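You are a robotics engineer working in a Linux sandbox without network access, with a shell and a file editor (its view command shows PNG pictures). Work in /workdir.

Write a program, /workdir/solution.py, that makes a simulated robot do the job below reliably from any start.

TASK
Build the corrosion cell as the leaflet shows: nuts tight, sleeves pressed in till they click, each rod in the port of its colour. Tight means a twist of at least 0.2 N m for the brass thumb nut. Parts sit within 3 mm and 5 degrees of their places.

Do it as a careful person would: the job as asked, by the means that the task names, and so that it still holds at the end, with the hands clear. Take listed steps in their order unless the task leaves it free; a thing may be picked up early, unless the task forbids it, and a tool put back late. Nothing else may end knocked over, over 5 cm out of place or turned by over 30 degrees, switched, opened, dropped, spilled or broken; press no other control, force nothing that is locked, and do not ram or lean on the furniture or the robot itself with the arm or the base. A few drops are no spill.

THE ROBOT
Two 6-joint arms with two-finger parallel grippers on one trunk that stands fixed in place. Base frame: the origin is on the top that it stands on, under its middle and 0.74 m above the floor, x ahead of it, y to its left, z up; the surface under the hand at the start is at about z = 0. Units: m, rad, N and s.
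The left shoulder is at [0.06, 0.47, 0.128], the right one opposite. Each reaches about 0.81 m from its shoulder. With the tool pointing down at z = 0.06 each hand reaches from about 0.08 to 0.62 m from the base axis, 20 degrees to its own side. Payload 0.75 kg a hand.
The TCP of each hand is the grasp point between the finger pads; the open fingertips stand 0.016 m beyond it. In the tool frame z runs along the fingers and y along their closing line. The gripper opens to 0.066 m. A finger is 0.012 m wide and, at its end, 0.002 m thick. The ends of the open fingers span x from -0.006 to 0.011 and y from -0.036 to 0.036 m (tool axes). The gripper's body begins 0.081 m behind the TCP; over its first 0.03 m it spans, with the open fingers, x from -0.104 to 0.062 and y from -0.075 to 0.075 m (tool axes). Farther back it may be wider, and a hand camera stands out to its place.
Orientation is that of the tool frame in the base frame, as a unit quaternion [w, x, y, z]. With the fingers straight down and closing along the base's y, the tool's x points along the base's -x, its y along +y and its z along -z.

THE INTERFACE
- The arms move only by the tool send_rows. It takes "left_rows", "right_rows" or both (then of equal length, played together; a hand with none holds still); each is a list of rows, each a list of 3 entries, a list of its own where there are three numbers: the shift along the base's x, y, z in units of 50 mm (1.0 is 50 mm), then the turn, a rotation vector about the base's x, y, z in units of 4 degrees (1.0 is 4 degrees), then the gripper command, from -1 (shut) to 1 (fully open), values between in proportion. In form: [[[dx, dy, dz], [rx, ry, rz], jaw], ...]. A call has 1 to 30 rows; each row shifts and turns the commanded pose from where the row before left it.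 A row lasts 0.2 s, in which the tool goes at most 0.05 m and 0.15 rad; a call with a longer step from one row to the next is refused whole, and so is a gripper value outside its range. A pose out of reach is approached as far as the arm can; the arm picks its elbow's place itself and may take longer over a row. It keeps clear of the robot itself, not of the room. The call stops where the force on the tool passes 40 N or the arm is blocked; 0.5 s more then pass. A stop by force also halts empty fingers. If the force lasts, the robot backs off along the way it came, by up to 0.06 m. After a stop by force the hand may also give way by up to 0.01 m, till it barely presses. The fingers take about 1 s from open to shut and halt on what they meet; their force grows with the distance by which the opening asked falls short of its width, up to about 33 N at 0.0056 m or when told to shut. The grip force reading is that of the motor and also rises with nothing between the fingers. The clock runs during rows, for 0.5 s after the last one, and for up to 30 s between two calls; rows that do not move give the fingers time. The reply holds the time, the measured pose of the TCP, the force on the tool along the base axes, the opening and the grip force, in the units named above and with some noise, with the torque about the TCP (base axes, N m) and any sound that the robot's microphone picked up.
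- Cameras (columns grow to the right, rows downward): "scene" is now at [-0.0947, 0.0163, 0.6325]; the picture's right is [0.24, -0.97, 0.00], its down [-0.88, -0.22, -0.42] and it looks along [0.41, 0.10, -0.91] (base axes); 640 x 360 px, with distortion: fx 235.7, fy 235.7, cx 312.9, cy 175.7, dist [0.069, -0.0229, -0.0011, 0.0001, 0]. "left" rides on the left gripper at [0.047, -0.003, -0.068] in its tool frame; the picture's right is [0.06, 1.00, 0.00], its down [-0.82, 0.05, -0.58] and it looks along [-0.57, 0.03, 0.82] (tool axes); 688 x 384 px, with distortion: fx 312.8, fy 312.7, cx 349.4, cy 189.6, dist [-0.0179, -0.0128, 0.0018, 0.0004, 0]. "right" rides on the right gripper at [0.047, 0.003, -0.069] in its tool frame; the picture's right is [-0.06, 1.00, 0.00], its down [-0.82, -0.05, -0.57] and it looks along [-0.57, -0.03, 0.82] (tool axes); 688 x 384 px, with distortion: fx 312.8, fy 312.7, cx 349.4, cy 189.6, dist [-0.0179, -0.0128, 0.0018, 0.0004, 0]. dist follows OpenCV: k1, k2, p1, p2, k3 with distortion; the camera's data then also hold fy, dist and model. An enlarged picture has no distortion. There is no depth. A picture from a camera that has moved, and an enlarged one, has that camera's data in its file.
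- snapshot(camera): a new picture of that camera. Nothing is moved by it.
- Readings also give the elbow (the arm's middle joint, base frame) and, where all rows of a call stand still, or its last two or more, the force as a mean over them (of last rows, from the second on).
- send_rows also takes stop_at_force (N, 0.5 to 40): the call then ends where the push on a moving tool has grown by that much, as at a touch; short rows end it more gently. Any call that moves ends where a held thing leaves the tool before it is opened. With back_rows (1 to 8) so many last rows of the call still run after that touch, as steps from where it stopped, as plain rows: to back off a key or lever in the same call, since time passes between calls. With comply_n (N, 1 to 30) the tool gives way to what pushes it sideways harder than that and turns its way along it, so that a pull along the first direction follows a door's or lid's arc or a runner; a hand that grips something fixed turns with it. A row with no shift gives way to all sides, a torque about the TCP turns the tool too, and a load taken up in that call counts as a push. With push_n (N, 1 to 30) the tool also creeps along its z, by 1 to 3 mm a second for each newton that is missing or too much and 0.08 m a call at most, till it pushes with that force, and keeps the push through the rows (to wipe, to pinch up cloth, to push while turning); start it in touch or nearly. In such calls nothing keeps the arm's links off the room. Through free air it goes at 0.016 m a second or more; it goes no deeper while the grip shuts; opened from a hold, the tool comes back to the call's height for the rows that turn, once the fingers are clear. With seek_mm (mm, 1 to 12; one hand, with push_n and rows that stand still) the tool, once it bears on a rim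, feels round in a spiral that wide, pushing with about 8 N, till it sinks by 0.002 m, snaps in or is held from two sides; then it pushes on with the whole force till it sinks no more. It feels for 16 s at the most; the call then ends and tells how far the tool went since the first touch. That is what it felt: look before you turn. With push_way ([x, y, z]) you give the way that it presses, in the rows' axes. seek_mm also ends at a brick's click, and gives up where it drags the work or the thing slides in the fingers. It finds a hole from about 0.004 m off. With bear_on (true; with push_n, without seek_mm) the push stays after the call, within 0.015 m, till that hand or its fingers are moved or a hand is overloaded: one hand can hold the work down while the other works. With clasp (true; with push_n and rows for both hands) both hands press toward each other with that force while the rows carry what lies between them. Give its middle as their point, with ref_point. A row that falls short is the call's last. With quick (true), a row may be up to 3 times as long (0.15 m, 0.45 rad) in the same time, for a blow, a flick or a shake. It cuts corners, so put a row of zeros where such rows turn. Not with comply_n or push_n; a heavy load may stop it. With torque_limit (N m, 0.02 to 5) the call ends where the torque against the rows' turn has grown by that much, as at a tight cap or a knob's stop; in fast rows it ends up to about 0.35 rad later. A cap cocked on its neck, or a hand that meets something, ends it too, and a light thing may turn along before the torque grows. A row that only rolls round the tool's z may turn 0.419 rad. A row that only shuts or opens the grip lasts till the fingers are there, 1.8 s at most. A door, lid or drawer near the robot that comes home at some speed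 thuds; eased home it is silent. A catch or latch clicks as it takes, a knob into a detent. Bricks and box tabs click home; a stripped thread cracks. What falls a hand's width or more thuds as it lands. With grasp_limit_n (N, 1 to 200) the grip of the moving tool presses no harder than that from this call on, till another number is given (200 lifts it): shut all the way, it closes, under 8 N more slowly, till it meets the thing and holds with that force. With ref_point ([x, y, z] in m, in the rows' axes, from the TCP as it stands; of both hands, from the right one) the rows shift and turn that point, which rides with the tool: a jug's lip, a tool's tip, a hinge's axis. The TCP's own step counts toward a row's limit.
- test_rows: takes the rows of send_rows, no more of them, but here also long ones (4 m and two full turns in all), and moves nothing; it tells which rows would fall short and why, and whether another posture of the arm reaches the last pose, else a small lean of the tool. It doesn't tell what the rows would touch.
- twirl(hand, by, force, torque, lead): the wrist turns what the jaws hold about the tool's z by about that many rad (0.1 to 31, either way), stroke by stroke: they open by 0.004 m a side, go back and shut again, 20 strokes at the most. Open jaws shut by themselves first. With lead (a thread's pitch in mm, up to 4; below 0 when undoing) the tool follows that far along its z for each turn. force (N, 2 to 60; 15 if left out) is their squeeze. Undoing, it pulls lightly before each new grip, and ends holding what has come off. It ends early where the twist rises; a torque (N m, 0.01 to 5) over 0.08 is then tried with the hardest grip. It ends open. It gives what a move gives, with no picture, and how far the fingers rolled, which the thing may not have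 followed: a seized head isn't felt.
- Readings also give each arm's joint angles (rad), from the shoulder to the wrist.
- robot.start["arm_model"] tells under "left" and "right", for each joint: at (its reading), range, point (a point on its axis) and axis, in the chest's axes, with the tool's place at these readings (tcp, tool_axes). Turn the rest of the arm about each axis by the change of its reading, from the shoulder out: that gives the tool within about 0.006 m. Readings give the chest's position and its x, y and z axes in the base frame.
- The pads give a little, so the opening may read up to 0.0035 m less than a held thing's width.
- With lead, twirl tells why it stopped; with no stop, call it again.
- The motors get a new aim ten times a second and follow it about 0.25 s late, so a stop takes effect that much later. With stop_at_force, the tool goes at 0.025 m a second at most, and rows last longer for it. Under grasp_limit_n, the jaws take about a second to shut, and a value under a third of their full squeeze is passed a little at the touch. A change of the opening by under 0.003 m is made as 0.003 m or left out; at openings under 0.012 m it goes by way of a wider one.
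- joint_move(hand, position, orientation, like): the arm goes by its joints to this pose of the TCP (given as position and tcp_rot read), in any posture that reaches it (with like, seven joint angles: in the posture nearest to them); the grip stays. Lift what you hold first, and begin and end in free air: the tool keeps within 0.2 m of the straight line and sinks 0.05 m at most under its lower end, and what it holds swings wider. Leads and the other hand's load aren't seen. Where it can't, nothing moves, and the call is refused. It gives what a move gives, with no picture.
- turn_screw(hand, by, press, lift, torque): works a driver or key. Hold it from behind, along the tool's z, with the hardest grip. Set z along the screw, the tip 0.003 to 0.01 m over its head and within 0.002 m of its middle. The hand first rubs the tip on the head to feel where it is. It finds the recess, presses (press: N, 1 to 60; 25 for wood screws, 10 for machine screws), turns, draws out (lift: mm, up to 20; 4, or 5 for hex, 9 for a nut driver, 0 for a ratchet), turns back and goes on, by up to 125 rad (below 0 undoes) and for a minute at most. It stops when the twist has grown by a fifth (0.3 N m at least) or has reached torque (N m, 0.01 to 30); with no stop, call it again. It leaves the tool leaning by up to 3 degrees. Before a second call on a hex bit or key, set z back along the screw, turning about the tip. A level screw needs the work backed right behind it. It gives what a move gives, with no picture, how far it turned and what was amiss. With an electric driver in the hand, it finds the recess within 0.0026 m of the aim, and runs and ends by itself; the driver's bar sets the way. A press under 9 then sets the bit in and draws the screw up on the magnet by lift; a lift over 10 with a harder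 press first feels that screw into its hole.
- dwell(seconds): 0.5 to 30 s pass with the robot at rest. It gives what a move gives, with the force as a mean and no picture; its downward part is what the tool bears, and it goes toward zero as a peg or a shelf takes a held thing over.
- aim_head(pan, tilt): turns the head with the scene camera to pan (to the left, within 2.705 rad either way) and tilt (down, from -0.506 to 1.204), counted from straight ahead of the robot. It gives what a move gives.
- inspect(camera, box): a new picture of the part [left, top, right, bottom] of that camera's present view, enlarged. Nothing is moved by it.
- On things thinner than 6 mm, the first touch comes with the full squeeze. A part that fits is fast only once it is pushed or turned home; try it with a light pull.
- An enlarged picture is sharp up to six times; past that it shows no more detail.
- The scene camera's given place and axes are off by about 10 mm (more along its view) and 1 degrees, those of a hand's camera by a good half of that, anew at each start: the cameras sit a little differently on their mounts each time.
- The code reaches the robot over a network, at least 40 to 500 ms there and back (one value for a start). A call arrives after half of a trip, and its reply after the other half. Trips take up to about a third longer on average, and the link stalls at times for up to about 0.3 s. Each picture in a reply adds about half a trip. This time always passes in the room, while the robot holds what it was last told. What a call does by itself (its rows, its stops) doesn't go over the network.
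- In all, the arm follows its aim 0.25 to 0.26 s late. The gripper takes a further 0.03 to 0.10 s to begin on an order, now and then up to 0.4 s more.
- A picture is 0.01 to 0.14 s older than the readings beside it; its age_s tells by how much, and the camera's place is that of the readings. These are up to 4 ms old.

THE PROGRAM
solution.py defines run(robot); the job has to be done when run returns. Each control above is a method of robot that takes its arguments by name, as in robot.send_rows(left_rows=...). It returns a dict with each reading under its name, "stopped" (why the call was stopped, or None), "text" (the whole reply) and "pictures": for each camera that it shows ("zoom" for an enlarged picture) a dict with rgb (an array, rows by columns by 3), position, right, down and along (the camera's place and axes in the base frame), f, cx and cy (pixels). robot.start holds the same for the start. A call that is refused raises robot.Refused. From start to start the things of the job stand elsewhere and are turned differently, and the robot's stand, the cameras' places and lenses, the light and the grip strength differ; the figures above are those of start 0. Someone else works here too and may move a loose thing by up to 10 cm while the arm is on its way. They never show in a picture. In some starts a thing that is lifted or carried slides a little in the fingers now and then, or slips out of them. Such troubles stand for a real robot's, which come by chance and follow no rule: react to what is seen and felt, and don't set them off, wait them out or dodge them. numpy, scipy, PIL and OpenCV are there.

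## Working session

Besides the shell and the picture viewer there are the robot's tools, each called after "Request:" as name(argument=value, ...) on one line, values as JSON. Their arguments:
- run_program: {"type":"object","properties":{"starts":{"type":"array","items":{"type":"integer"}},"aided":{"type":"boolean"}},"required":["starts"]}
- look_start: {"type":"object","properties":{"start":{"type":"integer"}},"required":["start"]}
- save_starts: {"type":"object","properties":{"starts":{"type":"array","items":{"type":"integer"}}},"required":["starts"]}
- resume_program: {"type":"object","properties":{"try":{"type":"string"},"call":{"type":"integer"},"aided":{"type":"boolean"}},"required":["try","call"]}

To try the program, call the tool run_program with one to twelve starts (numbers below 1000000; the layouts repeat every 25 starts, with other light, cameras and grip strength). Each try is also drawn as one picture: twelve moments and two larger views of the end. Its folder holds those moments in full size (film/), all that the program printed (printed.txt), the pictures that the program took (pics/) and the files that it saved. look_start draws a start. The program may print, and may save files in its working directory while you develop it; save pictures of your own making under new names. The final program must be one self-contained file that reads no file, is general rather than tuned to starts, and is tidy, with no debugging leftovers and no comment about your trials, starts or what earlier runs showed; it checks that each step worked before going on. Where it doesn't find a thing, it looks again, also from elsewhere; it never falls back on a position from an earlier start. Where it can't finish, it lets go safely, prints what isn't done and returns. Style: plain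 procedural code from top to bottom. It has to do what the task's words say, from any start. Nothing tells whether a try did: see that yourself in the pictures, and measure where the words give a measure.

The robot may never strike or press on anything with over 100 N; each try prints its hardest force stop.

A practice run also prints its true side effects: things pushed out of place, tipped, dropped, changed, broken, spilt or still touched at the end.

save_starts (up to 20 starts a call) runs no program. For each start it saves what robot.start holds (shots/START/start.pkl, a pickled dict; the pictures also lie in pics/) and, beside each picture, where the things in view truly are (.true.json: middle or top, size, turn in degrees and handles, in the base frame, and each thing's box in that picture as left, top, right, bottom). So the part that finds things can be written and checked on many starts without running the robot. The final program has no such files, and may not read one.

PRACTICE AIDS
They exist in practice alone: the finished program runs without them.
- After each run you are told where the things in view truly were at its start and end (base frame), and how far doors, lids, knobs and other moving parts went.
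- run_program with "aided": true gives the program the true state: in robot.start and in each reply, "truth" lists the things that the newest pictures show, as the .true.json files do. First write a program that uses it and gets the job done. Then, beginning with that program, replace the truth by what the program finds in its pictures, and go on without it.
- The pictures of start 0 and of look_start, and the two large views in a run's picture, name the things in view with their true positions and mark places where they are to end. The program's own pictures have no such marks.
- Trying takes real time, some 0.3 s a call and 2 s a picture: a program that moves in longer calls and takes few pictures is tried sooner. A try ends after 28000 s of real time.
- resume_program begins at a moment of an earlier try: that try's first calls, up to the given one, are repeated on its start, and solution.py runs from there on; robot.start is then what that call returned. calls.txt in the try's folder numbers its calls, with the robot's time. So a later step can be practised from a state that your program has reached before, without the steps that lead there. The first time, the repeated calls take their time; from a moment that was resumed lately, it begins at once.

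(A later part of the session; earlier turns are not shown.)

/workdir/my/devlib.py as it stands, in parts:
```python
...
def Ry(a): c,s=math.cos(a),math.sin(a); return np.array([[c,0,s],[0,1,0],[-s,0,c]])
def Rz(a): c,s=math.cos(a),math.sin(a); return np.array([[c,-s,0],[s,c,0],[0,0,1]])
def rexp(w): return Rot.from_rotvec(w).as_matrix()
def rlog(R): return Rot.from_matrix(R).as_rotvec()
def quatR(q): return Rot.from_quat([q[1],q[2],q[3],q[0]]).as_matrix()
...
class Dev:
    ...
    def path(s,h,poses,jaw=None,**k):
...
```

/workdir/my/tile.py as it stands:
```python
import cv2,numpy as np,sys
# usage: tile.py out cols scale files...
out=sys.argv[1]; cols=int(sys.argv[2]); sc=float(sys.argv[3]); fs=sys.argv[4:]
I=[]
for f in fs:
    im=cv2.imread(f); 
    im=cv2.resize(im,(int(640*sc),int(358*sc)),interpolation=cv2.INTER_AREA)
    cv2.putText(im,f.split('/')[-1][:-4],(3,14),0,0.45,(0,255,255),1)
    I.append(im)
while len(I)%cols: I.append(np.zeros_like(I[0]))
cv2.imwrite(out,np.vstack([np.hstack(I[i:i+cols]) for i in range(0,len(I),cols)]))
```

Request:
run_program(starts=[3], aided=true)

```text
start 3: the program ran to its end; ended at 260 s after 150 calls; force stops 0; side effects: none; picture: runs/006_start3/film.png
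truly, at the start (base frame, m): cell stand middle [0.201, 0.011, 0.06], turned 84.0 degrees; glass jar middle [0.195, 0.169, 0.041], turned -81.0 degrees; orange rim gasket middle [0.365, 0.076, 0.006], turned 80.0 degrees; white cell lid middle [0.446, 0.364, 0.014], turned 111.0 degrees; green specimen rod middle [0.357, -0.321, 0.077], turned -92.0 degrees; purple gas tube middle [0.354, -0.413, 0.068], turned -91.0 degrees; red graphite rod middle [0.36, -0.183, 0.068], turned -91.0 degrees; red graphite rod middle [0.356, -0.367, 0.068], turned -91.0 degrees; blue reference electrode middle [0.358, -0.275, 0.068], turned -91.0 degrees; yellow temperature probe middle [0.359, -0.229, 0.068], turned -92.0 degrees; brass thumb nut middle [0.055, -0.152, 0.008], turned -156.0 degrees; brass thumb nut middle [0.241, -0.142, 0.008], turned -91.0 degrees; brass thumb nut middle [0.424, -0.313, 0.008], turned -32.0 degrees; black port sleeve middle [0.366, -0.116, 0.012], turned -125.0 degrees; black port sleeve middle [0.119, -0.283, 0.012], turned 152.0 degrees; black port sleeve middle [0.184, -0.309, 0.012], turned 141.0 degrees
truly, at the end (base frame, m): cell stand middle [0.201, 0.011, 0.06], turned 84.0 degrees; glass jar middle [0.195, 0.169, 0.041], turned -81.0 degrees; orange rim gasket middle [0.365, 0.076, 0.006], turned 80.0 degrees; white cell lid middle [0.446, 0.364, 0.014], turned 111.0 degrees; green specimen rod middle [0.357, -0.321, 0.077], turned -92.0 degrees; purple gas tube middle [0.354, -0.413, 0.068], turned -91.0 degrees; red graphite rod middle [0.36, -0.183, 0.068], turned -91.0 degrees; red graphite rod middle [0.356, -0.367, 0.068], turned -91.0 degrees; blue reference electrode middle [0.358, -0.275, 0.068], turned -91.0 degrees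; yellow temperature probe middle [0.359, -0.229, 0.068], turned -92.0 degrees; brass thumb nut middle [0.055, -0.152, 0.008], turned -156.0 degrees; brass thumb nut middle [0.241, -0.142, 0.008], turned -91.0 degrees; brass thumb nut middle [0.424, -0.313, 0.008], turned -32.0 degrees; black port sleeve middle [0.366, -0.116, 0.012], turned -125.0 degrees; black port sleeve middle [0.119, -0.283, 0.012], turned 152.0 degrees; black port sleeve middle [0.184, -0.309, 0.012], turned 141.0 degrees
```

```bash
cd /workdir/runs; d=$(ls -d * | tail -1); cat $d/log.txt | awk '{print}' | cut -c1-75 ; cd $d/pics; python3 /workdir/my/tile.py /workdir/my/a.png 4 0.5 $(ls *left.png | tail -16)
```

```text
0 0.0200 [13.2 -4.  13.2  0.8 -0.3 -7.6] [14. -5. 13.  2.  0. -9.] [-2.6, -
0 0.0150 [ 10.3  -1.9  10.4   3.5   1.1 -10.5] [ 11.  -3.  12.   3.   0. -1
0 0.0100 [ 8.6 -1.1  9.6  3.5  1.1 -7.6] [ 9. -3. 12.  3.  0. -9.] [-2.7, -
0 0.0050 [ 2.4 -1.9 11.6  5.2 -1.2 -6.6] [ 2. -1. 12.  5.  0. -9.] [-3.5, -
0 0.0000 [ 1.1 -0.3  9.5  3.5  0.4 -5.2] [ 2. -1. 10.  3.  0. -7.] [-3.5, -
0 -0.0050 [-6.1 -1.   9.8  4.1 -1.9 -5.2] [-7. -1. 10.  3. -1. -7.] [-3.3, 
0 -0.0100 [-9.  -0.7  9.3  2.4 -0.7 -6.4] [-9.  1. 10.  2. -1. -5.] [-1.5, 
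0 -0.0200 [-22.   -1.1   9.9   4.1  -1.9  -5. ] [-21.   1.  10.   3.  -1.  
0 -0.0150 [-21.8  -1.4  10.3   5.8  -3.   -4.8] [-21.   1.  10.   5.  -1.  
0 -0.0100 [-13.6  -0.5   9.4   4.1  -2.   -3.7] [-12.   1.  10.   3.  -1.  
0 -0.0050 [-8.6 -0.6 10.2  1.4 -3.4 -1.6] [-9.  1.  8.  2. -1. -2.] [-0.6, 
0 0.0000 [-8.4  0.3  8.9  4.1 -2.4 -5.8] [-9.  1.  8.  3. -1. -5.] [-1.5, -
0 0.0050 [-3.   1.   7.3  4.1 -1.5 -4.8] [-3.  1.  8.  5. -1. -5.] [-3.2, -
0 0.0100 [ 1.5  0.6  7.8  5.9 -2.6 -4.8] [ 2.  1.  8.  7. -3. -5.] [0.7, 0.
0 0.0200 [14.8  1.1  8.5  5.9 -3.9 -3.1] [16.  2.  8.  5. -3. -3.] [-1.2, -
0 0.0000 [-0.3  0.5  9.   3.1 -4.4 -6.7] [-0.  2.  8.  3. -3. -7.] [-0.6, -
1 0.0200 [-1.1 17.6  7.   4.2 -6.  -3. ] [-0. 18.  8.  3. -7. -2.] [-0.9, -
1 0.0150 [-0.7 18.4  6.5  2.9 -0.9 -2.6] [-0. 18.  8.  3. -1. -3.] [-2.0, -
1 0.0100 [-3.7 17.8  7.3  8.  -4.2 -5.5] [-2. 18.  8.  7. -3. -5.] [0.6, 1.
1 0.0050 [-3.1 17.9  7.8  6.3 -3.8 -4.9] [-2. 18.  8.  7. -3. -5.] [2.0, 3.
1 0.0000 [-3.6 17.6  7.7  7.3 -1.6 -8.1] [-2. 18.  8.  5. -1. -5.] [-0.8, 0
1 -0.0050 [-3.2 17.6  6.6  6.3 -2.3 -5. ] [-2. 16.  8.  5. -3. -5.] [1.3, 3
1 -0.0100 [-2.4 13.4  5.4  5.2  1.3 -4.2] [-2. 13.  6.  5.  0. -5.] [2.9, 5
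1 -0.0200 [-2.7  0.5  9.   1.4 -3.3 -4.6] [-2.  2.  6.  2. -1. -5.] [3.8, 5
1 -0.0150 [-2.8  1.   7.3  3.8 -5.9 -4.6] [-2.  2.  6.  3. -5. -5.] [4.1, 7
1 -0.0100 [-2.6  1.4  6.3  2.1 -4.4 -4.5] [-2.  1.  8.  2. -5. -5.] [2.5, 4
1 -0.0050 [-2.5 -0.4  8.6  3.8 -5.8 -4.3] [-2.  1.  8.  3. -3. -5.] [-0.1, 
1 0.0000 [-2.5 -0.4  8.6  3.8 -5.8 -4.3] [-2.  1.  8.  3. -3. -5.] [-1.0, 1
1 0.0050 [-2.3  5.4  6.6  3.5 -2.4 -5.9] [-2.  6.  6.  3. -1. -5.] [-2.7, -
1 0.0100 [-2.3  6.2  6.8  3.5 -3.4 -5.9] [-2.  6.  6.  3. -3. -5.] [-1.1, -
1 0.0200 [-2.  19.4  8.8  2.9 -4.2 -3.9] [-2. 22.  6.  3. -1. -5.] [-3.5, -
1 0.0000 [-2.5 19.8  8.2  3.9 -2.3 -4.4] [-2. 22.  6.  3.  0. -5.] [2.6, 5.
2 0.0200 [-2.6 18.7 20.9  0.1 -4.7 -5.6] [-2. 20. 20. -0. -3. -5.] [5.9, 9.
2 0.0150 [-2.2 18.6 20.5 -0.5 -1.4 -5.2] [-2. 20. 20. -0.  0. -5.] [-0.4, 0
2 0.0100 [-2.2 18.6 19.5 -0.5 -0.4 -5.2] [-2. 18. 19. -0.  0. -5.] [0.9, 0.
2 0.0050 [-2.2 16.9 18.3 -0.2 -4.8 -4.1] [-2. 18. 17. -0. -3. -5.] [0.4, 2.
2 0.0000 [-2.6 17.2 10.5  0.1 -4.4 -4.6] [-2. 18. 10. -0. -3. -5.] [-1.5, -
2 -0.0050 [-2.9 16.9  4.9  0.8 -1.2 -4.8] [-2. 18.  5. -0.  0. -5.] [0.3, -
2 -0.0100 [-2.4 17.5  3.1 -0.6 -6.1 -6.1] [-2. 18.  3. -0. -5. -5.] [2.2, 5
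2 -0.0200 [-2.  16.4 -3.2 -0.3 -6.  -4. ] [-2. 16. -4. -0. -5. -5.] [0.0, -
2 -0.0150 [-2.3 15.3 -2.6  0.4 -8.2 -6. ] [-2. 16. -4. -0. -7. -5.] [1.8, 3
2 -0.0100 [-3.5 15.1 -3.7  5.9 -5.6 -5.3] [-2. 16. -4.  3. -5. -5.] [0.1, 1
2 -0.0050 [-3.5 15.1 -3.7  5.9 -5.6 -5.3] [-2. 16. -4.  5. -5. -5.] [4.3, 8
2 0.0000 [-2.4 15.1  1.3  1.8 -5.8 -4.3] [-2. 16.  1.  2. -7. -5.] [3.1, 7.
2 0.0050 [-2.9 15.3  5.1  3.2 -3.6 -4.8] [-2. 15.  6.  3. -5. -5.] [3.6, 7.
2 0.0100 [-2.7 14.8 10.5  5.2 -5.1 -4.6] [-2. 15. 12.  5. -5. -5.] [2.4, 5.
2 0.0200 [-2.3 13.8 21.9  4.6 -1.  -4.2] [-2. 15. 20.  5.  0. -5.] [1.0, 1.
2 0.0000 [-2.3 13.3 15.7  3.9 -3.3 -4.2] [-2. 15. 15.  5. -1. -5.] [-1.6, -
3 0.0400 [-2.2 15.  10.  37.9 -1.2 -4.5] [-2. 15. 12. 38. -3. -5.] [-1.4, -
3 0.0300 [-2.5 13.9 10.6 38.5 -3.4 -4.9] [-2. 15. 12. 38. -3. -5.] [1.2, 2.
3 0.0200 [-2.6 13.7  9.9 28.6 -3.6 -4.1] [-2. 13. 12. 28. -3. -5.] [0.6, 1.
3 0.0100 [-2.4 12.5 11.9 18.6 -5.2 -4. ] [-2. 13. 12. 19. -3. -5.] [0.4, 1.
3 0.0000 [-2.2 13.7  9.   9.7 -2.9 -5.7] [-2. 13. 10. 10. -3. -5.] [0.1, 1.
3 -0.0100 [-3.2 13.   9.4 -4.7 -3.1 -5.2] [-2. 13. 10. -5. -3. -5.] [1.2, 1
3 -0.0200 [ -3.7  12.1   9.6 -13.   -4.6  -5.8] [ -2.  13.  10. -14.  -3.  
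3 -0.0400 [ -3.4  11.   10.4 -32.9  -6.3  -8.6] [ -3.  13.  10. -33.  -5.  
3 -0.0300 [ -3.5  10.8  10.3 -27.4  -4.6  -8.6] [ -3.  13.   8. -28.  -3.  
3 -0.0200 [ -3.   10.8   8.8 -20.2  -2.8  -5.3] [ -3.  13.   8. -19.  -1.  
3 -0.0100 [ -2.2  11.    8.7 -11.6  -8.1  -4.4] [ -3.  11.   8. -10.  -5.  
3 0.0000 [-3.8 10.6  8.3  2.8 -6.6 -5.7] [-2. 11.  8.  2. -5. -7.] [1.3, 1.
3 0.0100 [-3.7 10.6  7.7 14.4 -6.  -5.4] [-2. 11.  8. 14. -5. -7.] [-0.6, 0
3 0.0200 [-2.5 10.4  8.4 17.2 -5.8 -4.2] [-2. 11.  8. 17. -5. -7.] [3.0, 5.
3 0.0400 [-2.3  9.5  9.2 43.3 -5.1 -4.5] [-2. 11.  8. 44. -1. -7.] [-0.6, -
3 0.0000 [-2.6 11.6  6.3  6.6 -3.2 -4.4] [-3. 11.  8.  7. -3. -7.] [2.2, 2.
4 0.0400 [-3.2  9.2  8.7  5.6 30.2 -5.9] [-3. 11.  8.  5. 32. -7.] [0.4, 1.
4 0.0300 [-3.6  9.5  7.9  5.6 30.6 -6.4] [-3. 11.  6.  3. 32. -7.] [0.4, 1.
4 0.0200 [-2.8  9.8  7.6  3.2 22.8 -5.7] [-3. 11.  6.  3. 23. -7.] [-0.8, -
4 0.0100 [-2.5  9.5  7.   2.8  7.5 -4.4] [-3. 11.  6.  3.  9. -7.] [-0.1, 0
4 0.0000 [-2.8  9.9  6.6  3.8 -2.5 -4.7] [-3.  9.  6.  3. -1. -7.] [0.9, 1.
4 -0.0100 [ -2.8  10.3   6.1   3.1 -11.2  -4.7] [ -3.   9.   6.   3. -10.  
4 -0.0200 [ -2.6  10.3   5.4   3.1 -22.2  -4.5] [ -2.   9.   6.   3. -22.  
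4 -0.0400 [ -3.7   9.4   6.5   4.  -44.1  -5.6] [ -2.   9.   6.   3. -43.  
4 -0.0300 [ -2.9  10.    5.9   6.1 -40.7  -4.8] [ -2.   9.   8.   5. -41.  
4 -0.0200 [ -2.6   8.    8.9   5.1 -31.7  -4.5] [ -3.   9.   8.   5. -29.  
4 -0.0100 [ -2.2   7.8   8.5   4.5 -16.7  -4.1] [ -3.   9.   8.   5. -15.  
4 0.0000 [-3.1  6.8 10.3  5.5 -4.1 -4.9] [-3.  9.  8.  5. -1. -7.] [-3.3, -
4 0.0100 [-3.1  6.8 10.   5.5 -3.7 -4.9] [-3.  9.  8.  5. -1. -7.] [2.3, 5.
4 0.0200 [-3.1  8.4  7.5  4.9 11.4 -4.9] [-3.  9.  8.  5. 13. -7.] [1.8, 4.
4 0.0400 [-2.8  7.9  8.5  4.  32.7 -5.6] [-3.  9.  8.  5. 34. -7.] [-0.5, -
4 0.0000 [-2.8  6.8  9.2  2.1 -1.  -4.7] [-3.  9.  8.  2.  0. -7.] [-0.5, 0
5 0.0400 [-2.1  7.2  8.4 -0.3 -1.2 38.1] [-3.  9.  6.  2.  0. 37.] [-0.2, -
5 0.0300 [-3.2  7.5  8.   5.8 -2.6 30. ] [-3.  8.  6.  5. -1. 30.] [0.1, -1
5 0.0200 [-2.8  8.8  5.5  3.6 -4.7 25.9] [-3.  8.  6.  5. -5. 24.] [2.1, 4.
5 0.0100 [-2.8  8.2  6.3  0.8 -5.6 14.1] [-3.  8.  6.  2. -5. 12.] [1.4, -0
5 0.0000 [-3.5  7.4  7.1  3.5 -4.9 -0.9] [-2.  8.  6.  3. -3. -2.] [-0.5, 0
5 -0.0100 [-3.4  8.2  6.3  5.5 -1.5 -8. ] [-2.  8.  6.  5. -1. -9.] [-0.7, 
5 -0.0200 [ -2.7   7.5   7.7   5.1  -6.5 -18.9] [ -3.   8.   6.   5.  -5. -
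5 -0.0400 [ -3.5   9.2   5.    4.3  -2.8 -35.8] [ -3.   8.   6.   3.  -3. -
5 -0.0300 [ -3.1   8.9   5.3   5.3  -1.2 -35.4] [ -3.   8.   6.   5.  -1. -
5 -0.0200 [ -3.7   7.7   7.3   4.3  -3.7 -31.6] [ -3.   8.   8.   5.  -3. -
5 -0.0100 [ -4.7   8.    6.6   4.4  -3.3 -13.8] [ -5.   8.   8.   5.  -3. -
5 0.0000 [-4.7  7.7  7.   1.7 -4.1 -6.6] [-5.  8.  8.  2. -3. -7.] [-2.5, -
5 0.0100 [-5.7  7.3  7.2  5.2 -6.   4.1] [-5.  8.  6.  5. -5.  3.] [0.3, 1.
5 0.0200 [-4.8  6.   8.7  3.5 -5.1 12.2] [-5.  8.  6.  3. -3. 12.] [-2.2, -
5 0.0400 [-2.5  8.4  5.4  3.  -1.5 32.3] [-2.  8.  6.  2. -1. 31.] [-1.8, -
5 0.0000 [-2.3  8.1  5.7  4.5 -2.6 -2.4] [-2.  8.  6.  5. -1. -3.] [-0.3, 0
```

View /workdir/my/a.png

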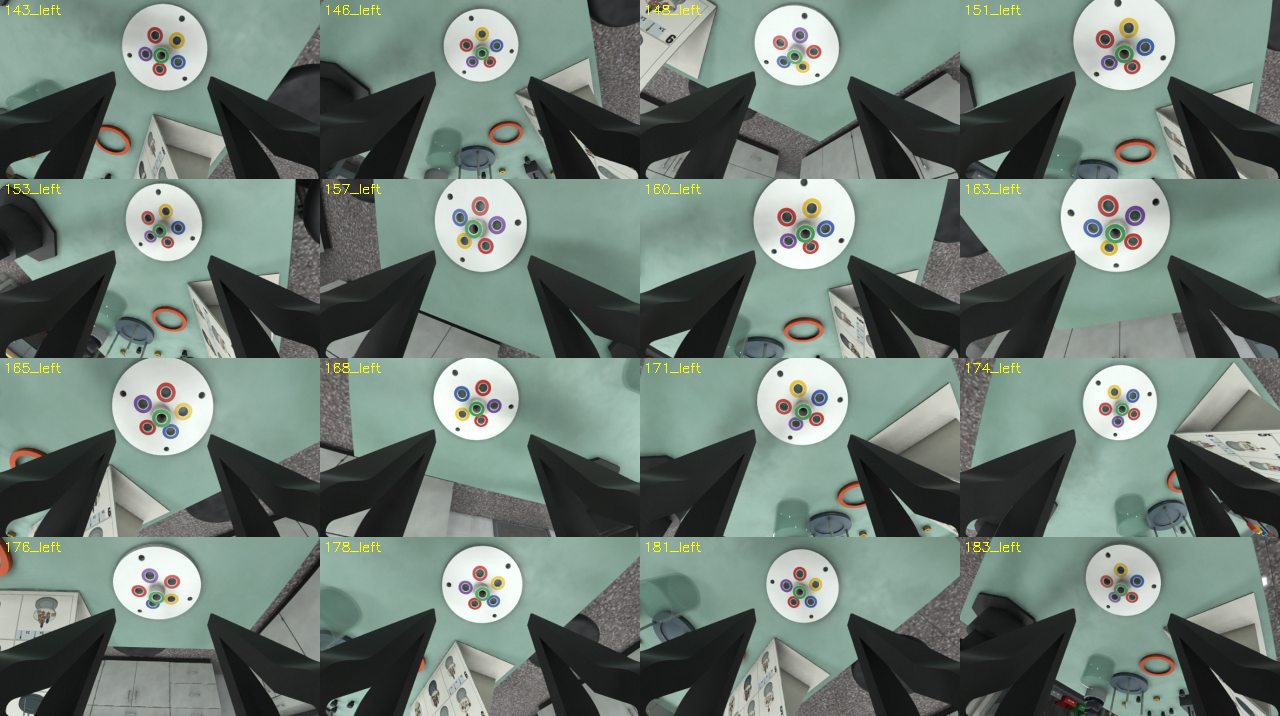

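View /workdir/runs/006_start3/pics/165_left.png

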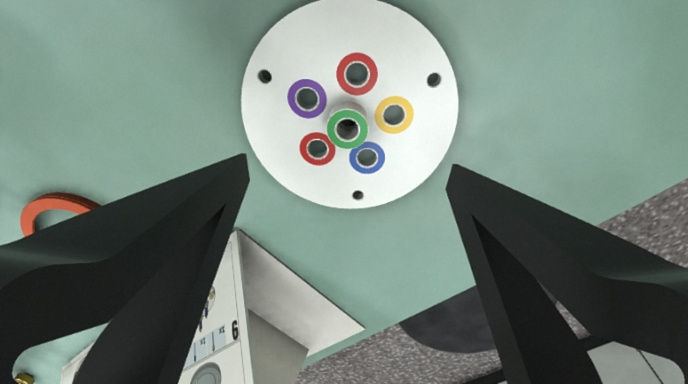

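```bash
cd /workdir; python3 - <<'E'
import pickle,numpy as np
np.set_printoptions(precision=4,suppress=True,linewidth=200)
import sys; sys.path.insert(0,'my')
from devlib import *
for s in range(0,20,2):
    d=pickle.load(open(f'shots/{s}/start.pkl','rb'))
    for h in ('left','right'):
        p=d['pictures'][h]; R=quatR(d[h+'_tcp_rot']); C=np.c_[p['right'],p['down'],p['along']]
        print(s,h,R.T@(p['position']-d[h+'_position']),np.degrees(rlog(R.T@C@(Ry(-0.61)@Rz(np.pi/2)).T)),p['f'],p['fy'],p['cx'],p['cy'],p['dist'],p['rgb'].shape)
    p=d['pictures']['scene']; print('   ',p['position'],d['head pan, tilt'],p['f'],p['cx'],p['cy'],p['dist'],p['rgb'].shape, d['arm_model']['left']['point'][1],d['arm_model']['right']['point'][1],d['chest position'])
E
```

```text
0 left [ 0.0463 -0.0027 -0.0693] [ 0.0687 -0.1458 -3.6158] 312.8 312.7 349.4 189.6 [-0.0179 -0.0128  0.0018  0.0004  0.    ] (384, 688, 3)
0 right [ 0.0473  0.0037 -0.0691] [ 0.0097 -0.0907  3.2776] 312.8 312.7 349.4 189.6 [-0.0179 -0.0128  0.0018  0.0004  0.    ] (384, 688, 3)
    [-0.0947  0.0163  0.6325] [0.244, 1.131] 235.7 312.9 175.7 [ 0.069  -0.0229 -0.0011  0.0001  0.    ] (360, 640, 3) [0.06, 0.47, 0.0] [0.06, -0.47, 0.0] [0.0, 0.0, 0.1279]
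2 left [ 0.0472 -0.0032 -0.0688] [-0.0326 -0.1919 -3.4366] 312.8 312.7 349.4 189.6 [-0.0179 -0.0128  0.0018  0.0004  0.    ] (384, 688, 3)
2 right [ 0.0463  0.0031 -0.0683] [-0.0367 -0.1075  3.4369] 312.8 312.7 349.4 189.6 [-0.0179 -0.0128  0.0018  0.0004  0.    ] (384, 688, 3)
    [-0.0761 -0.0107  0.6498] [-0.127, 0.904] 259.0 312.9 175.7 [ 0.069  -0.0229 -0.0011  0.0001  0.    ] (360, 640, 3) [0.06, 0.47, 0.0] [0.06, -0.47, 0.0] [-0.0003, 0.0, 0.1279]
4 left [ 0.0456 -0.0022 -0.0671] [ 0.0646 -0.1196 -3.3707] 312.8 312.7 349.4 189.6 [-0.0179 -0.0128  0.0018  0.0004  0.    ] (384, 688, 3)
4 right [ 0.0475  0.0027 -0.0688] [-0.0189 -0.1043  3.3671] 312.8 312.7 349.4 189.6 [-0.0179 -0.0128  0.0018  0.0004  0.    ] (384, 688, 3)
    [-0.087   0.0016  0.6374] [0.023, 1.063] 277.9 312.9 175.7 [ 0.069  -0.0229 -0.0011  0.0001  0.    ] (360, 640, 3) [0.06, 0.47, 0.0] [0.06, -0.47, 0.0] [-0.0001, -0.0001, 0.1281]
6 left [ 0.0472 -0.0023 -0.0688] [ 0.0032 -0.1345 -3.5595] 312.8 312.7 349.4 189.6 [-0.0179 -0.0128  0.0018  0.0004  0.    ] (384, 688, 3)
6 right [ 0.0474  0.0025 -0.0688] [-0.0146 -0.0943  3.371 ] 312.8 312.7 349.4 189.6 [-0.0179 -0.0128  0.0018  0.0004  0.    ] (384, 688, 3)
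    [-0.0845  0.0045  0.6399] [0.059, 1.028] 299.7 312.9 175.7 [ 0.069  -0.0229 -0.0011  0.0001  0.    ] (360, 640, 3) [0.06, 0.47, 0.0] [0.06, -0.47, 0.0] [0.0001, 0.0002, 0.128]
8 left [ 0.0475 -0.0026 -0.0692] [ 0.0173 -0.0905 -3.4905] 312.8 312.7 349.4 189.6 [-0.0179 -0.0128  0.0018  0.0004  0.    ] (384, 688, 3)
8 right [ 0.0474  0.0019 -0.0687] [ 0.0881 -0.0935  3.3873] 312.8 312.7 349.4 189.6 [-0.0179 -0.0128  0.0018  0.0004  0.    ] (384, 688, 3)
    [-0.0806 -0.0066  0.6441] [-0.082, 0.974] 287.4 312.9 175.7 [ 0.069  -0.0229 -0.0011  0.0001  0.    ] (360, 640, 3) [0.06, 0.47, 0.0] [0.06, -0.47, 0.0] [-0.0, -0.0, 0.128]
10 left [ 0.0463 -0.0029 -0.069 ] [-0.0668  0.0097 -3.4074] 312.8 312.7 349.4 189.6 [-0.0179 -0.0128  0.0018  0.0004  0.    ] (384, 688, 3)
10 right [ 0.0469  0.0036 -0.0688] [-0.1481 -0.0005  3.5057] 312.8 312.7 349.4 189.6 [-0.0179 -0.0128  0.0018  0.0004  0.    ] (384, 688, 3)
    [-0.0856  0.0207  0.6415] [0.271, 1.007] 229.6 312.9 175.7 [ 0.069  -0.0229 -0.0011  0.0001  0.    ] (360, 640, 3) [0.06, 0.47, 0.0] [0.06, -0.47, 0.0] [-0.0001, 0.0, 0.128]
12 left [ 0.0472 -0.0023 -0.0696] [-0.045  -0.1586 -3.3739] 312.8 312.7 349.4 189.6 [-0.0179 -0.0128  0.0018  0.0004  0.    ] (384, 688, 3)
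12 right [ 0.0474  0.0023 -0.0685] [-0.0215 -0.2357  3.4283] 312.8 312.7 349.4 189.6 [-0.0179 -0.0128  0.0018  0.0004  0.    ] (384, 688, 3)
    [-0.0913 -0.0098  0.6342] [-0.143, 1.108] 301.0 312.9 175.7 [ 0.069  -0.0229 -0.0011  0.0001  0.    ] (360, 640, 3) [0.06, 0.47, 0.0] [0.06, -0.47, 0.0] [-0.0001, -0.0, 0.1279]
14 left [ 0.0474 -0.0033 -0.0692] [-0.0651 -0.196  -3.4369] 312.8 312.7 349.4 189.6 [-0.0179 -0.0128  0.0018  0.0004  0.    ] (384, 688, 3)
14 right [ 0.0461  0.0029 -0.0689] [-0.0155 -0.0877  3.4472] 312.8 312.7 349.4 189.6 [-0.0179 -0.0128  0.0018  0.0004  0.    ] (384, 688, 3)
    [-0.0806 -0.0014  0.6438] [-0.017, 0.979] 264.4 312.9 175.7 [ 0.069  -0.0229 -0.0011  0.0001  0.    ] (360, 640, 3) [0.06, 0.47, 0.0] [0.06, -0.47, 0.0] [-0.0001, 0.0001, 0.1279]
16 left [ 0.0473 -0.0024 -0.069 ] [ 0.0776 -0.2927 -3.4139] 312.8 312.7 349.4 189.6 [-0.0179 -0.0128  0.0018  0.0004  0.    ] (384, 688, 3)
16 right [ 0.0471  0.0024 -0.0686] [ 0.0686 -0.176   3.4672] 312.8 312.7 349.4 189.6 [-0.0179 -0.0128  0.0018  0.0004  0.    ] (384, 688, 3)
    [-0.0807 -0.0152  0.6453] [-0.19, 0.96] 232.1 312.9 175.7 [ 0.069  -0.0229 -0.0011  0.0001  0.    ] (360, 640, 3) [0.06, 0.47, 0.0] [0.06, -0.47, 0.0] [0.0001, -0.0001, 0.128]
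18 left [ 0.0471 -0.0024 -0.069 ] [-0.0059 -0.1687 -3.5376] 312.8 312.7 349.4 189.6 [-0.0179 -0.0128  0.0018  0.0004  0.    ] (384, 688, 3)
18 right [ 0.0478  0.0024 -0.0687] [-0.0153 -0.2084  3.2979] 312.8 312.7 349.4 189.6 [-0.0179 -0.0128  0.0018  0.0004  0.    ] (384, 688, 3)
    [-0.0779 -0.0022  0.6469] [-0.028, 0.939] 253.8 312.9 175.7 [ 0.069  -0.0229 -0.0011  0.0001  0.    ] (360, 640, 3) [0.06, 0.47, 0.0] [0.06, -0.47, 0.0] [0.0, -0.0, 0.128]
```

```bash
cd /workdir; cat > my/vis0.py <<'E'
from devlib import *
from scipy.optimize import least_squares
from scipy.ndimage import map_coordinates
def campose(p):
    C=np.c_[p['right'],p['down'],p['along']]; u,_,v=np.linalg.svd(C); return np.array(p['position'],float),u@v
def pix(p,X):
    x=X[...,0]/X[...,2]; y=X[...,1]/X[...,2]
    if 'dist' in p:
        k=p['dist']; r2=x*x+y*y; s=1+r2*(k[0]+r2*(k[1]+r2*k[4]))
        x,y=x*s+2*k[2]*x*y+k[3]*(r2+2*x*x),y*s+k[2]*(r2+2*y*y)+2*k[3]*x*y
    return np.stack([p['cx']+p['f']*x,p['cy']+p.get('fy',p['f'])*y],-1)
def Kmat(p): return np.array([[p['f'],0,p['cx']],[0,p.get('fy',p['f']),p['cy']],[0,0,1]])
def rays(p,uv):
    n=cv2.undistortPoints(np.array(uv,float).reshape(-1,1,2),Kmat(p),np.array(p.get('dist',np.zeros(5)))).reshape(-1,2)
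    return np.c_[n,np.ones(len(n))]
def sample(img,uv):
    m=uv.astype(np.float32)
    return cv2.remap(img,m[...,0],m[...,1],cv2.INTER_CUBIC,borderMode=cv2.BORDER_REPLICATE)
def find_edges(img,uv,n,w):
    t=np.arange(-w-1,w+1.01,0.25)
    prof=sample(img,uv[:,None]+n[:,None]*t[None,:,None])
    g=np.linalg.norm(prof[:,4:]-prof[:,:-4],axis=2); t=t[2:-2]
    i=np.clip(g.argmax(1),1,len(t)-2); k=np.arange(len(uv))
    a,b,c=g[k,i-1],g[k,i],g[k,i+1]
    d=t[i]+0.25*np.clip(0.5*(a-c)/np.minimum(a-2*b+c,-1e-6),-1,1)
    return d,b
E
cat > my/lidba.py <<'E'
import sys; from vis0 import *
np.set_printoptions(precision=4,suppress=True,linewidth=200)
L=[e for e in pickle.load(open(sys.argv[1],'rb')) if e['kind']=='pic' and e['tag']=='lid']
ang=np.radians([0,72,144,216,288]); # purple, red, blue, yellow, red (ccw)
def model(g):
    # g: Rport(5),ang(4 free..), hole R(3), hole ang(3), r_ring_out, r_ring_in, r_hole, boss h, r_stud
    cs=[]
    for k in range(5):
        c=[g[2*k],g[2*k+1],0]; cs+= [(c,g[16]),(c,g[17])]
    cs+=[([0,0,g[19]],g[21]),([0,0,g[19]],g[17])]
    for k in range(3): cs.append(([g[10+2*k],g[11+2*k],0],g[20]))
    cs.append(([0,0,0],0.078))
    return cs
g0=np.array(list(np.c_[np.cos(ang),np.sin(ang)].ravel()*0.033)+list(np.c_[np.cos(np.radians([0,120,240])),np.sin(np.radians([0,120,240]))].ravel()*0.066)+[0.0135,0.009,0.0075,0.018,0.0047,0.013])
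def pts(g,n=40):
    P=[];T=[];I=[]
    for i,(c,r) in enumerate(model(g)):
        m=n*4 if r>0.05 else n
        a=np.arange(m)*2*np.pi/m
        P.append(np.array(c)+r*np.c_[np.cos(a),np.sin(a),0*a]); T.append(np.c_[-np.sin(a),np.cos(a),0*a]); I+= [i]*m
    return np.vstack(P),np.vstack(T),np.array(I)
poses=[]
for e in L:
    p=e['pic']; hsv=cv2.cvtColor(cv2.GaussianBlur(p['rgb'],(3,3),0),cv2.COLOR_RGB2HSV).astype(int)
    H,S,V=hsv[...,0],hsv[...,1],hsv[...,2]
    wh=((S<30)&(V>190)).astype(np.uint8); n,lab,st,cen=cv2.connectedComponentsWithStats(wh)
    k=1+np.argmax(st[1:,4]*(cen[1:,1]<170)*(abs(cen[1:,0]-350)<100)); hull=cv2.convexHull(np.argwhere(lab==k)[:,::-1].astype(np.int32)); M=cv2.fillConvexPoly(np.zeros_like(wh),hull,1)>0
    C={}
    for nm,m in dict(purple=(H>125)&(H<155),red=(H<8)|(H>172),blue=(H>100)&(H<120),yellow=(H>15)&(H<32),green=(H>55)&(H<80)).items():
        n,lab,st,cen=cv2.connectedComponentsWithStats((m&M&(S>90)&(V>110)).astype(np.uint8)); o=1+np.argsort(-st[1:,4])[:2 if nm=='red' else 1]
        C[nm]=[st[k,:2]+st[k,2:4]/2-0.5 for k in o]
    best=None
    for r1,r2 in (C['red'],C['red'][::-1]):
        uv=np.array([C['purple'][0],r1,C['blue'][0],C['yellow'][0],r2,C['green'][0]]); X=np.vstack([np.c_[g0[:10].reshape(5,2),np.zeros(5)],[0,0,g0[19]]])
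        ok,rv,tv=cv2.solvePnP(X,uv,Kmat(p),p['dist'],flags=cv2.SOLVEPNP_SQPNP)
        er=np.abs(pix(p,X@rexp(rv.ravel()).T+tv.ravel())-uv).mean()
        if best is None or er<best[0]: best=(er,np.r_[rv.ravel(),tv.ravel()])
    poses.append(best[1])
poses=np.array(poses); g=g0.copy()
imgs=[cv2.GaussianBlur(e['pic']['rgb'].astype(np.float32),(0,0),0.6) for e in L]
def measure(p,img,x,g,w):
    P,T,I=pts(g); R=rexp(x[:3]); uv=pix(p,P@R.T+x[3:]); t=pix(p,(P+T*1e-4)@R.T+x[3:])-uv; n=np.c_[t[:,1],-t[:,0]]; n/=np.linalg.norm(n,axis=1)[:,None]
    ww=np.where(I==15,w*2,w)
    d,s=find_edges(img,uv,n,w); d2,s2=find_edges(img,uv,n,2*w); d=np.where(I==15,d2,d); s=np.where(I==15,s2,s)
    cam=-R.T@x[3:]
    ok=(s>12)&(uv[:,1]>3)&(uv[:,1]<380)&~((I==15)&(((cam-P)[:,:2]*P[:,:2]).sum(1)>-0.0001))
    return uv+n*d[:,None],n,ok
for it,w in enumerate([4,4,3,2,2,1.25,1.25,1.25]):
    obs=[measure(e['pic'],im,x,g,w) for e,im,x in zip(L,imgs,poses)]
    def res1(x,P,e,o): return (((pix(e['pic'],P@rexp(x[:3]).T+x[3:])-o[0])*o[1]).sum(1))[o[2]]
    if it<3:
        P=pts(g)[0]
        poses=np.array([least_squares(res1,x,args=(P,e,o),loss='cauchy',f_scale=1.0,x_scale=[1,1,1,.1,.1,.1]).x for x,e,o in zip(poses,L,obs)])
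    else:
        from scipy.sparse import lil_matrix
        def res(v):
            P=pts(v[:len(g)])[0]; return np.concatenate([res1(x,P,e,o) for x,e,o in zip(v[len(g):].reshape(-1,6),L,obs)]+[[v[11]*1e5]])
        ns=[o[2].sum() for o in obs]; S=lil_matrix((sum(ns)+1,len(g)+6*len(L)),dtype=int); S[:,:len(g)]=1; a=0
        for i,n in enumerate(ns): S[a:a+n,len(g)+6*i:len(g)+6*i+6]=1; a+=n
        r=least_squares(res,np.r_[g,poses.ravel()],jac_sparsity=S,loss='cauchy',f_scale=0.3,x_scale='jac',max_nfev=15,tr_options=dict(atol=1e-10,btol=1e-10))
        g=r.x[:len(g)]; poses=r.x[len(g):].reshape(-1,6); print(np.median(abs(r.fun)))
xy=g[:16].reshape(8,2); print(np.hypot(*xy.T)*1000,np.degrees(np.arctan2(xy[:,1],xy[:,0])),g[16:]*1000)
pickle.dump((poses,g),open('lidposes.pkl','wb'))
im=cv2.resize(L[3]['pic']['rgb'][:,:,::-1],None,fx=4,fy=4,interpolation=cv2.INTER_CUBIC); x=poses[3]
for u in pix(L[3]['pic'],pts(g)[0]@rexp(x[:3]).T+x[3:]): cv2.circle(im,tuple(int(v) for v in (u+0.5)*4),1,(0,0,0),-1)
cv2.imwrite('a.png',im[:800,900:1900])
E
cd my; time python3 lidba.py ../runs/006_start3/log.pkl
```

```text
Traceback (most recent call last):
  File "/workdir/my/lidba.py", line 34, in <module>
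    uv=np.array([C['purple'][0],r1,C['blue'][0],C['yellow'][0],r2,C['green'][0]]); X=np.vstack([np.c_[g0[:10].reshape(5,2),np.zeros(5)],[0,0,g0[19]]])
                 ~~~~~~~~~~~^^^
IndexError: list index out of range

real	0m0.930s
user	0m0.809s
sys	0m0.177s
```

View /workdir/my/a.png

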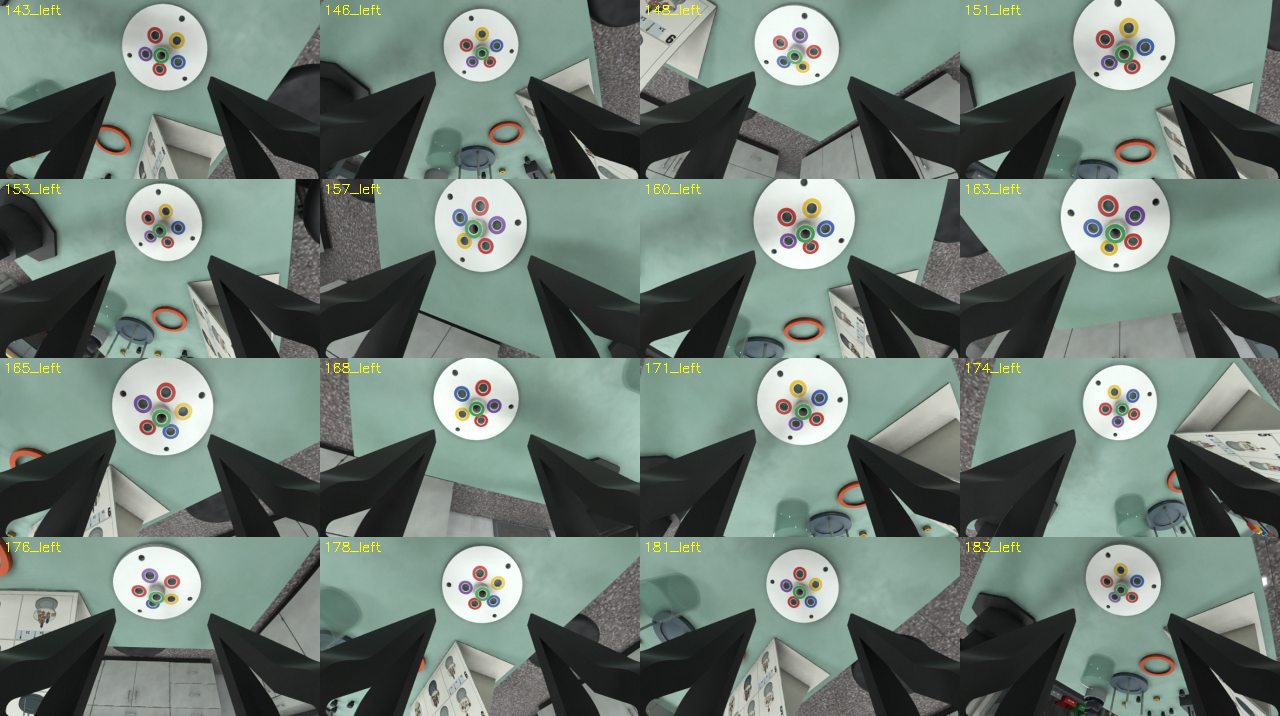

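```bash
cd /workdir/my; sed -i 's/(S>90)&(V>110)/(S>65)\&(V>110)/; s/purple=(H>125)/purple=(H>120)/; s/((S<30)&(V>190))/((S<30)\&(V>170))/' lidba.py; time python3 lidba.py ../runs/006_start3/log.pkl
```

```text
0.14258480411013646
0.1403752568203193
0.1385397394749514
0.13865619883672034
0.14031088730367114
[32.9673 32.9685 32.9631 32.9599 32.9611 64.9264 66.2654 66.4584] [   0.0222   72.0245  144.0216 -143.9723  -71.9433   -0.      117.6043 -117.4783] [13.8004  7.1687  7.5    18.1422  4.4683 13.6779]
real	0m14.903s
user	0m21.454s
sys	0m0.511s
```

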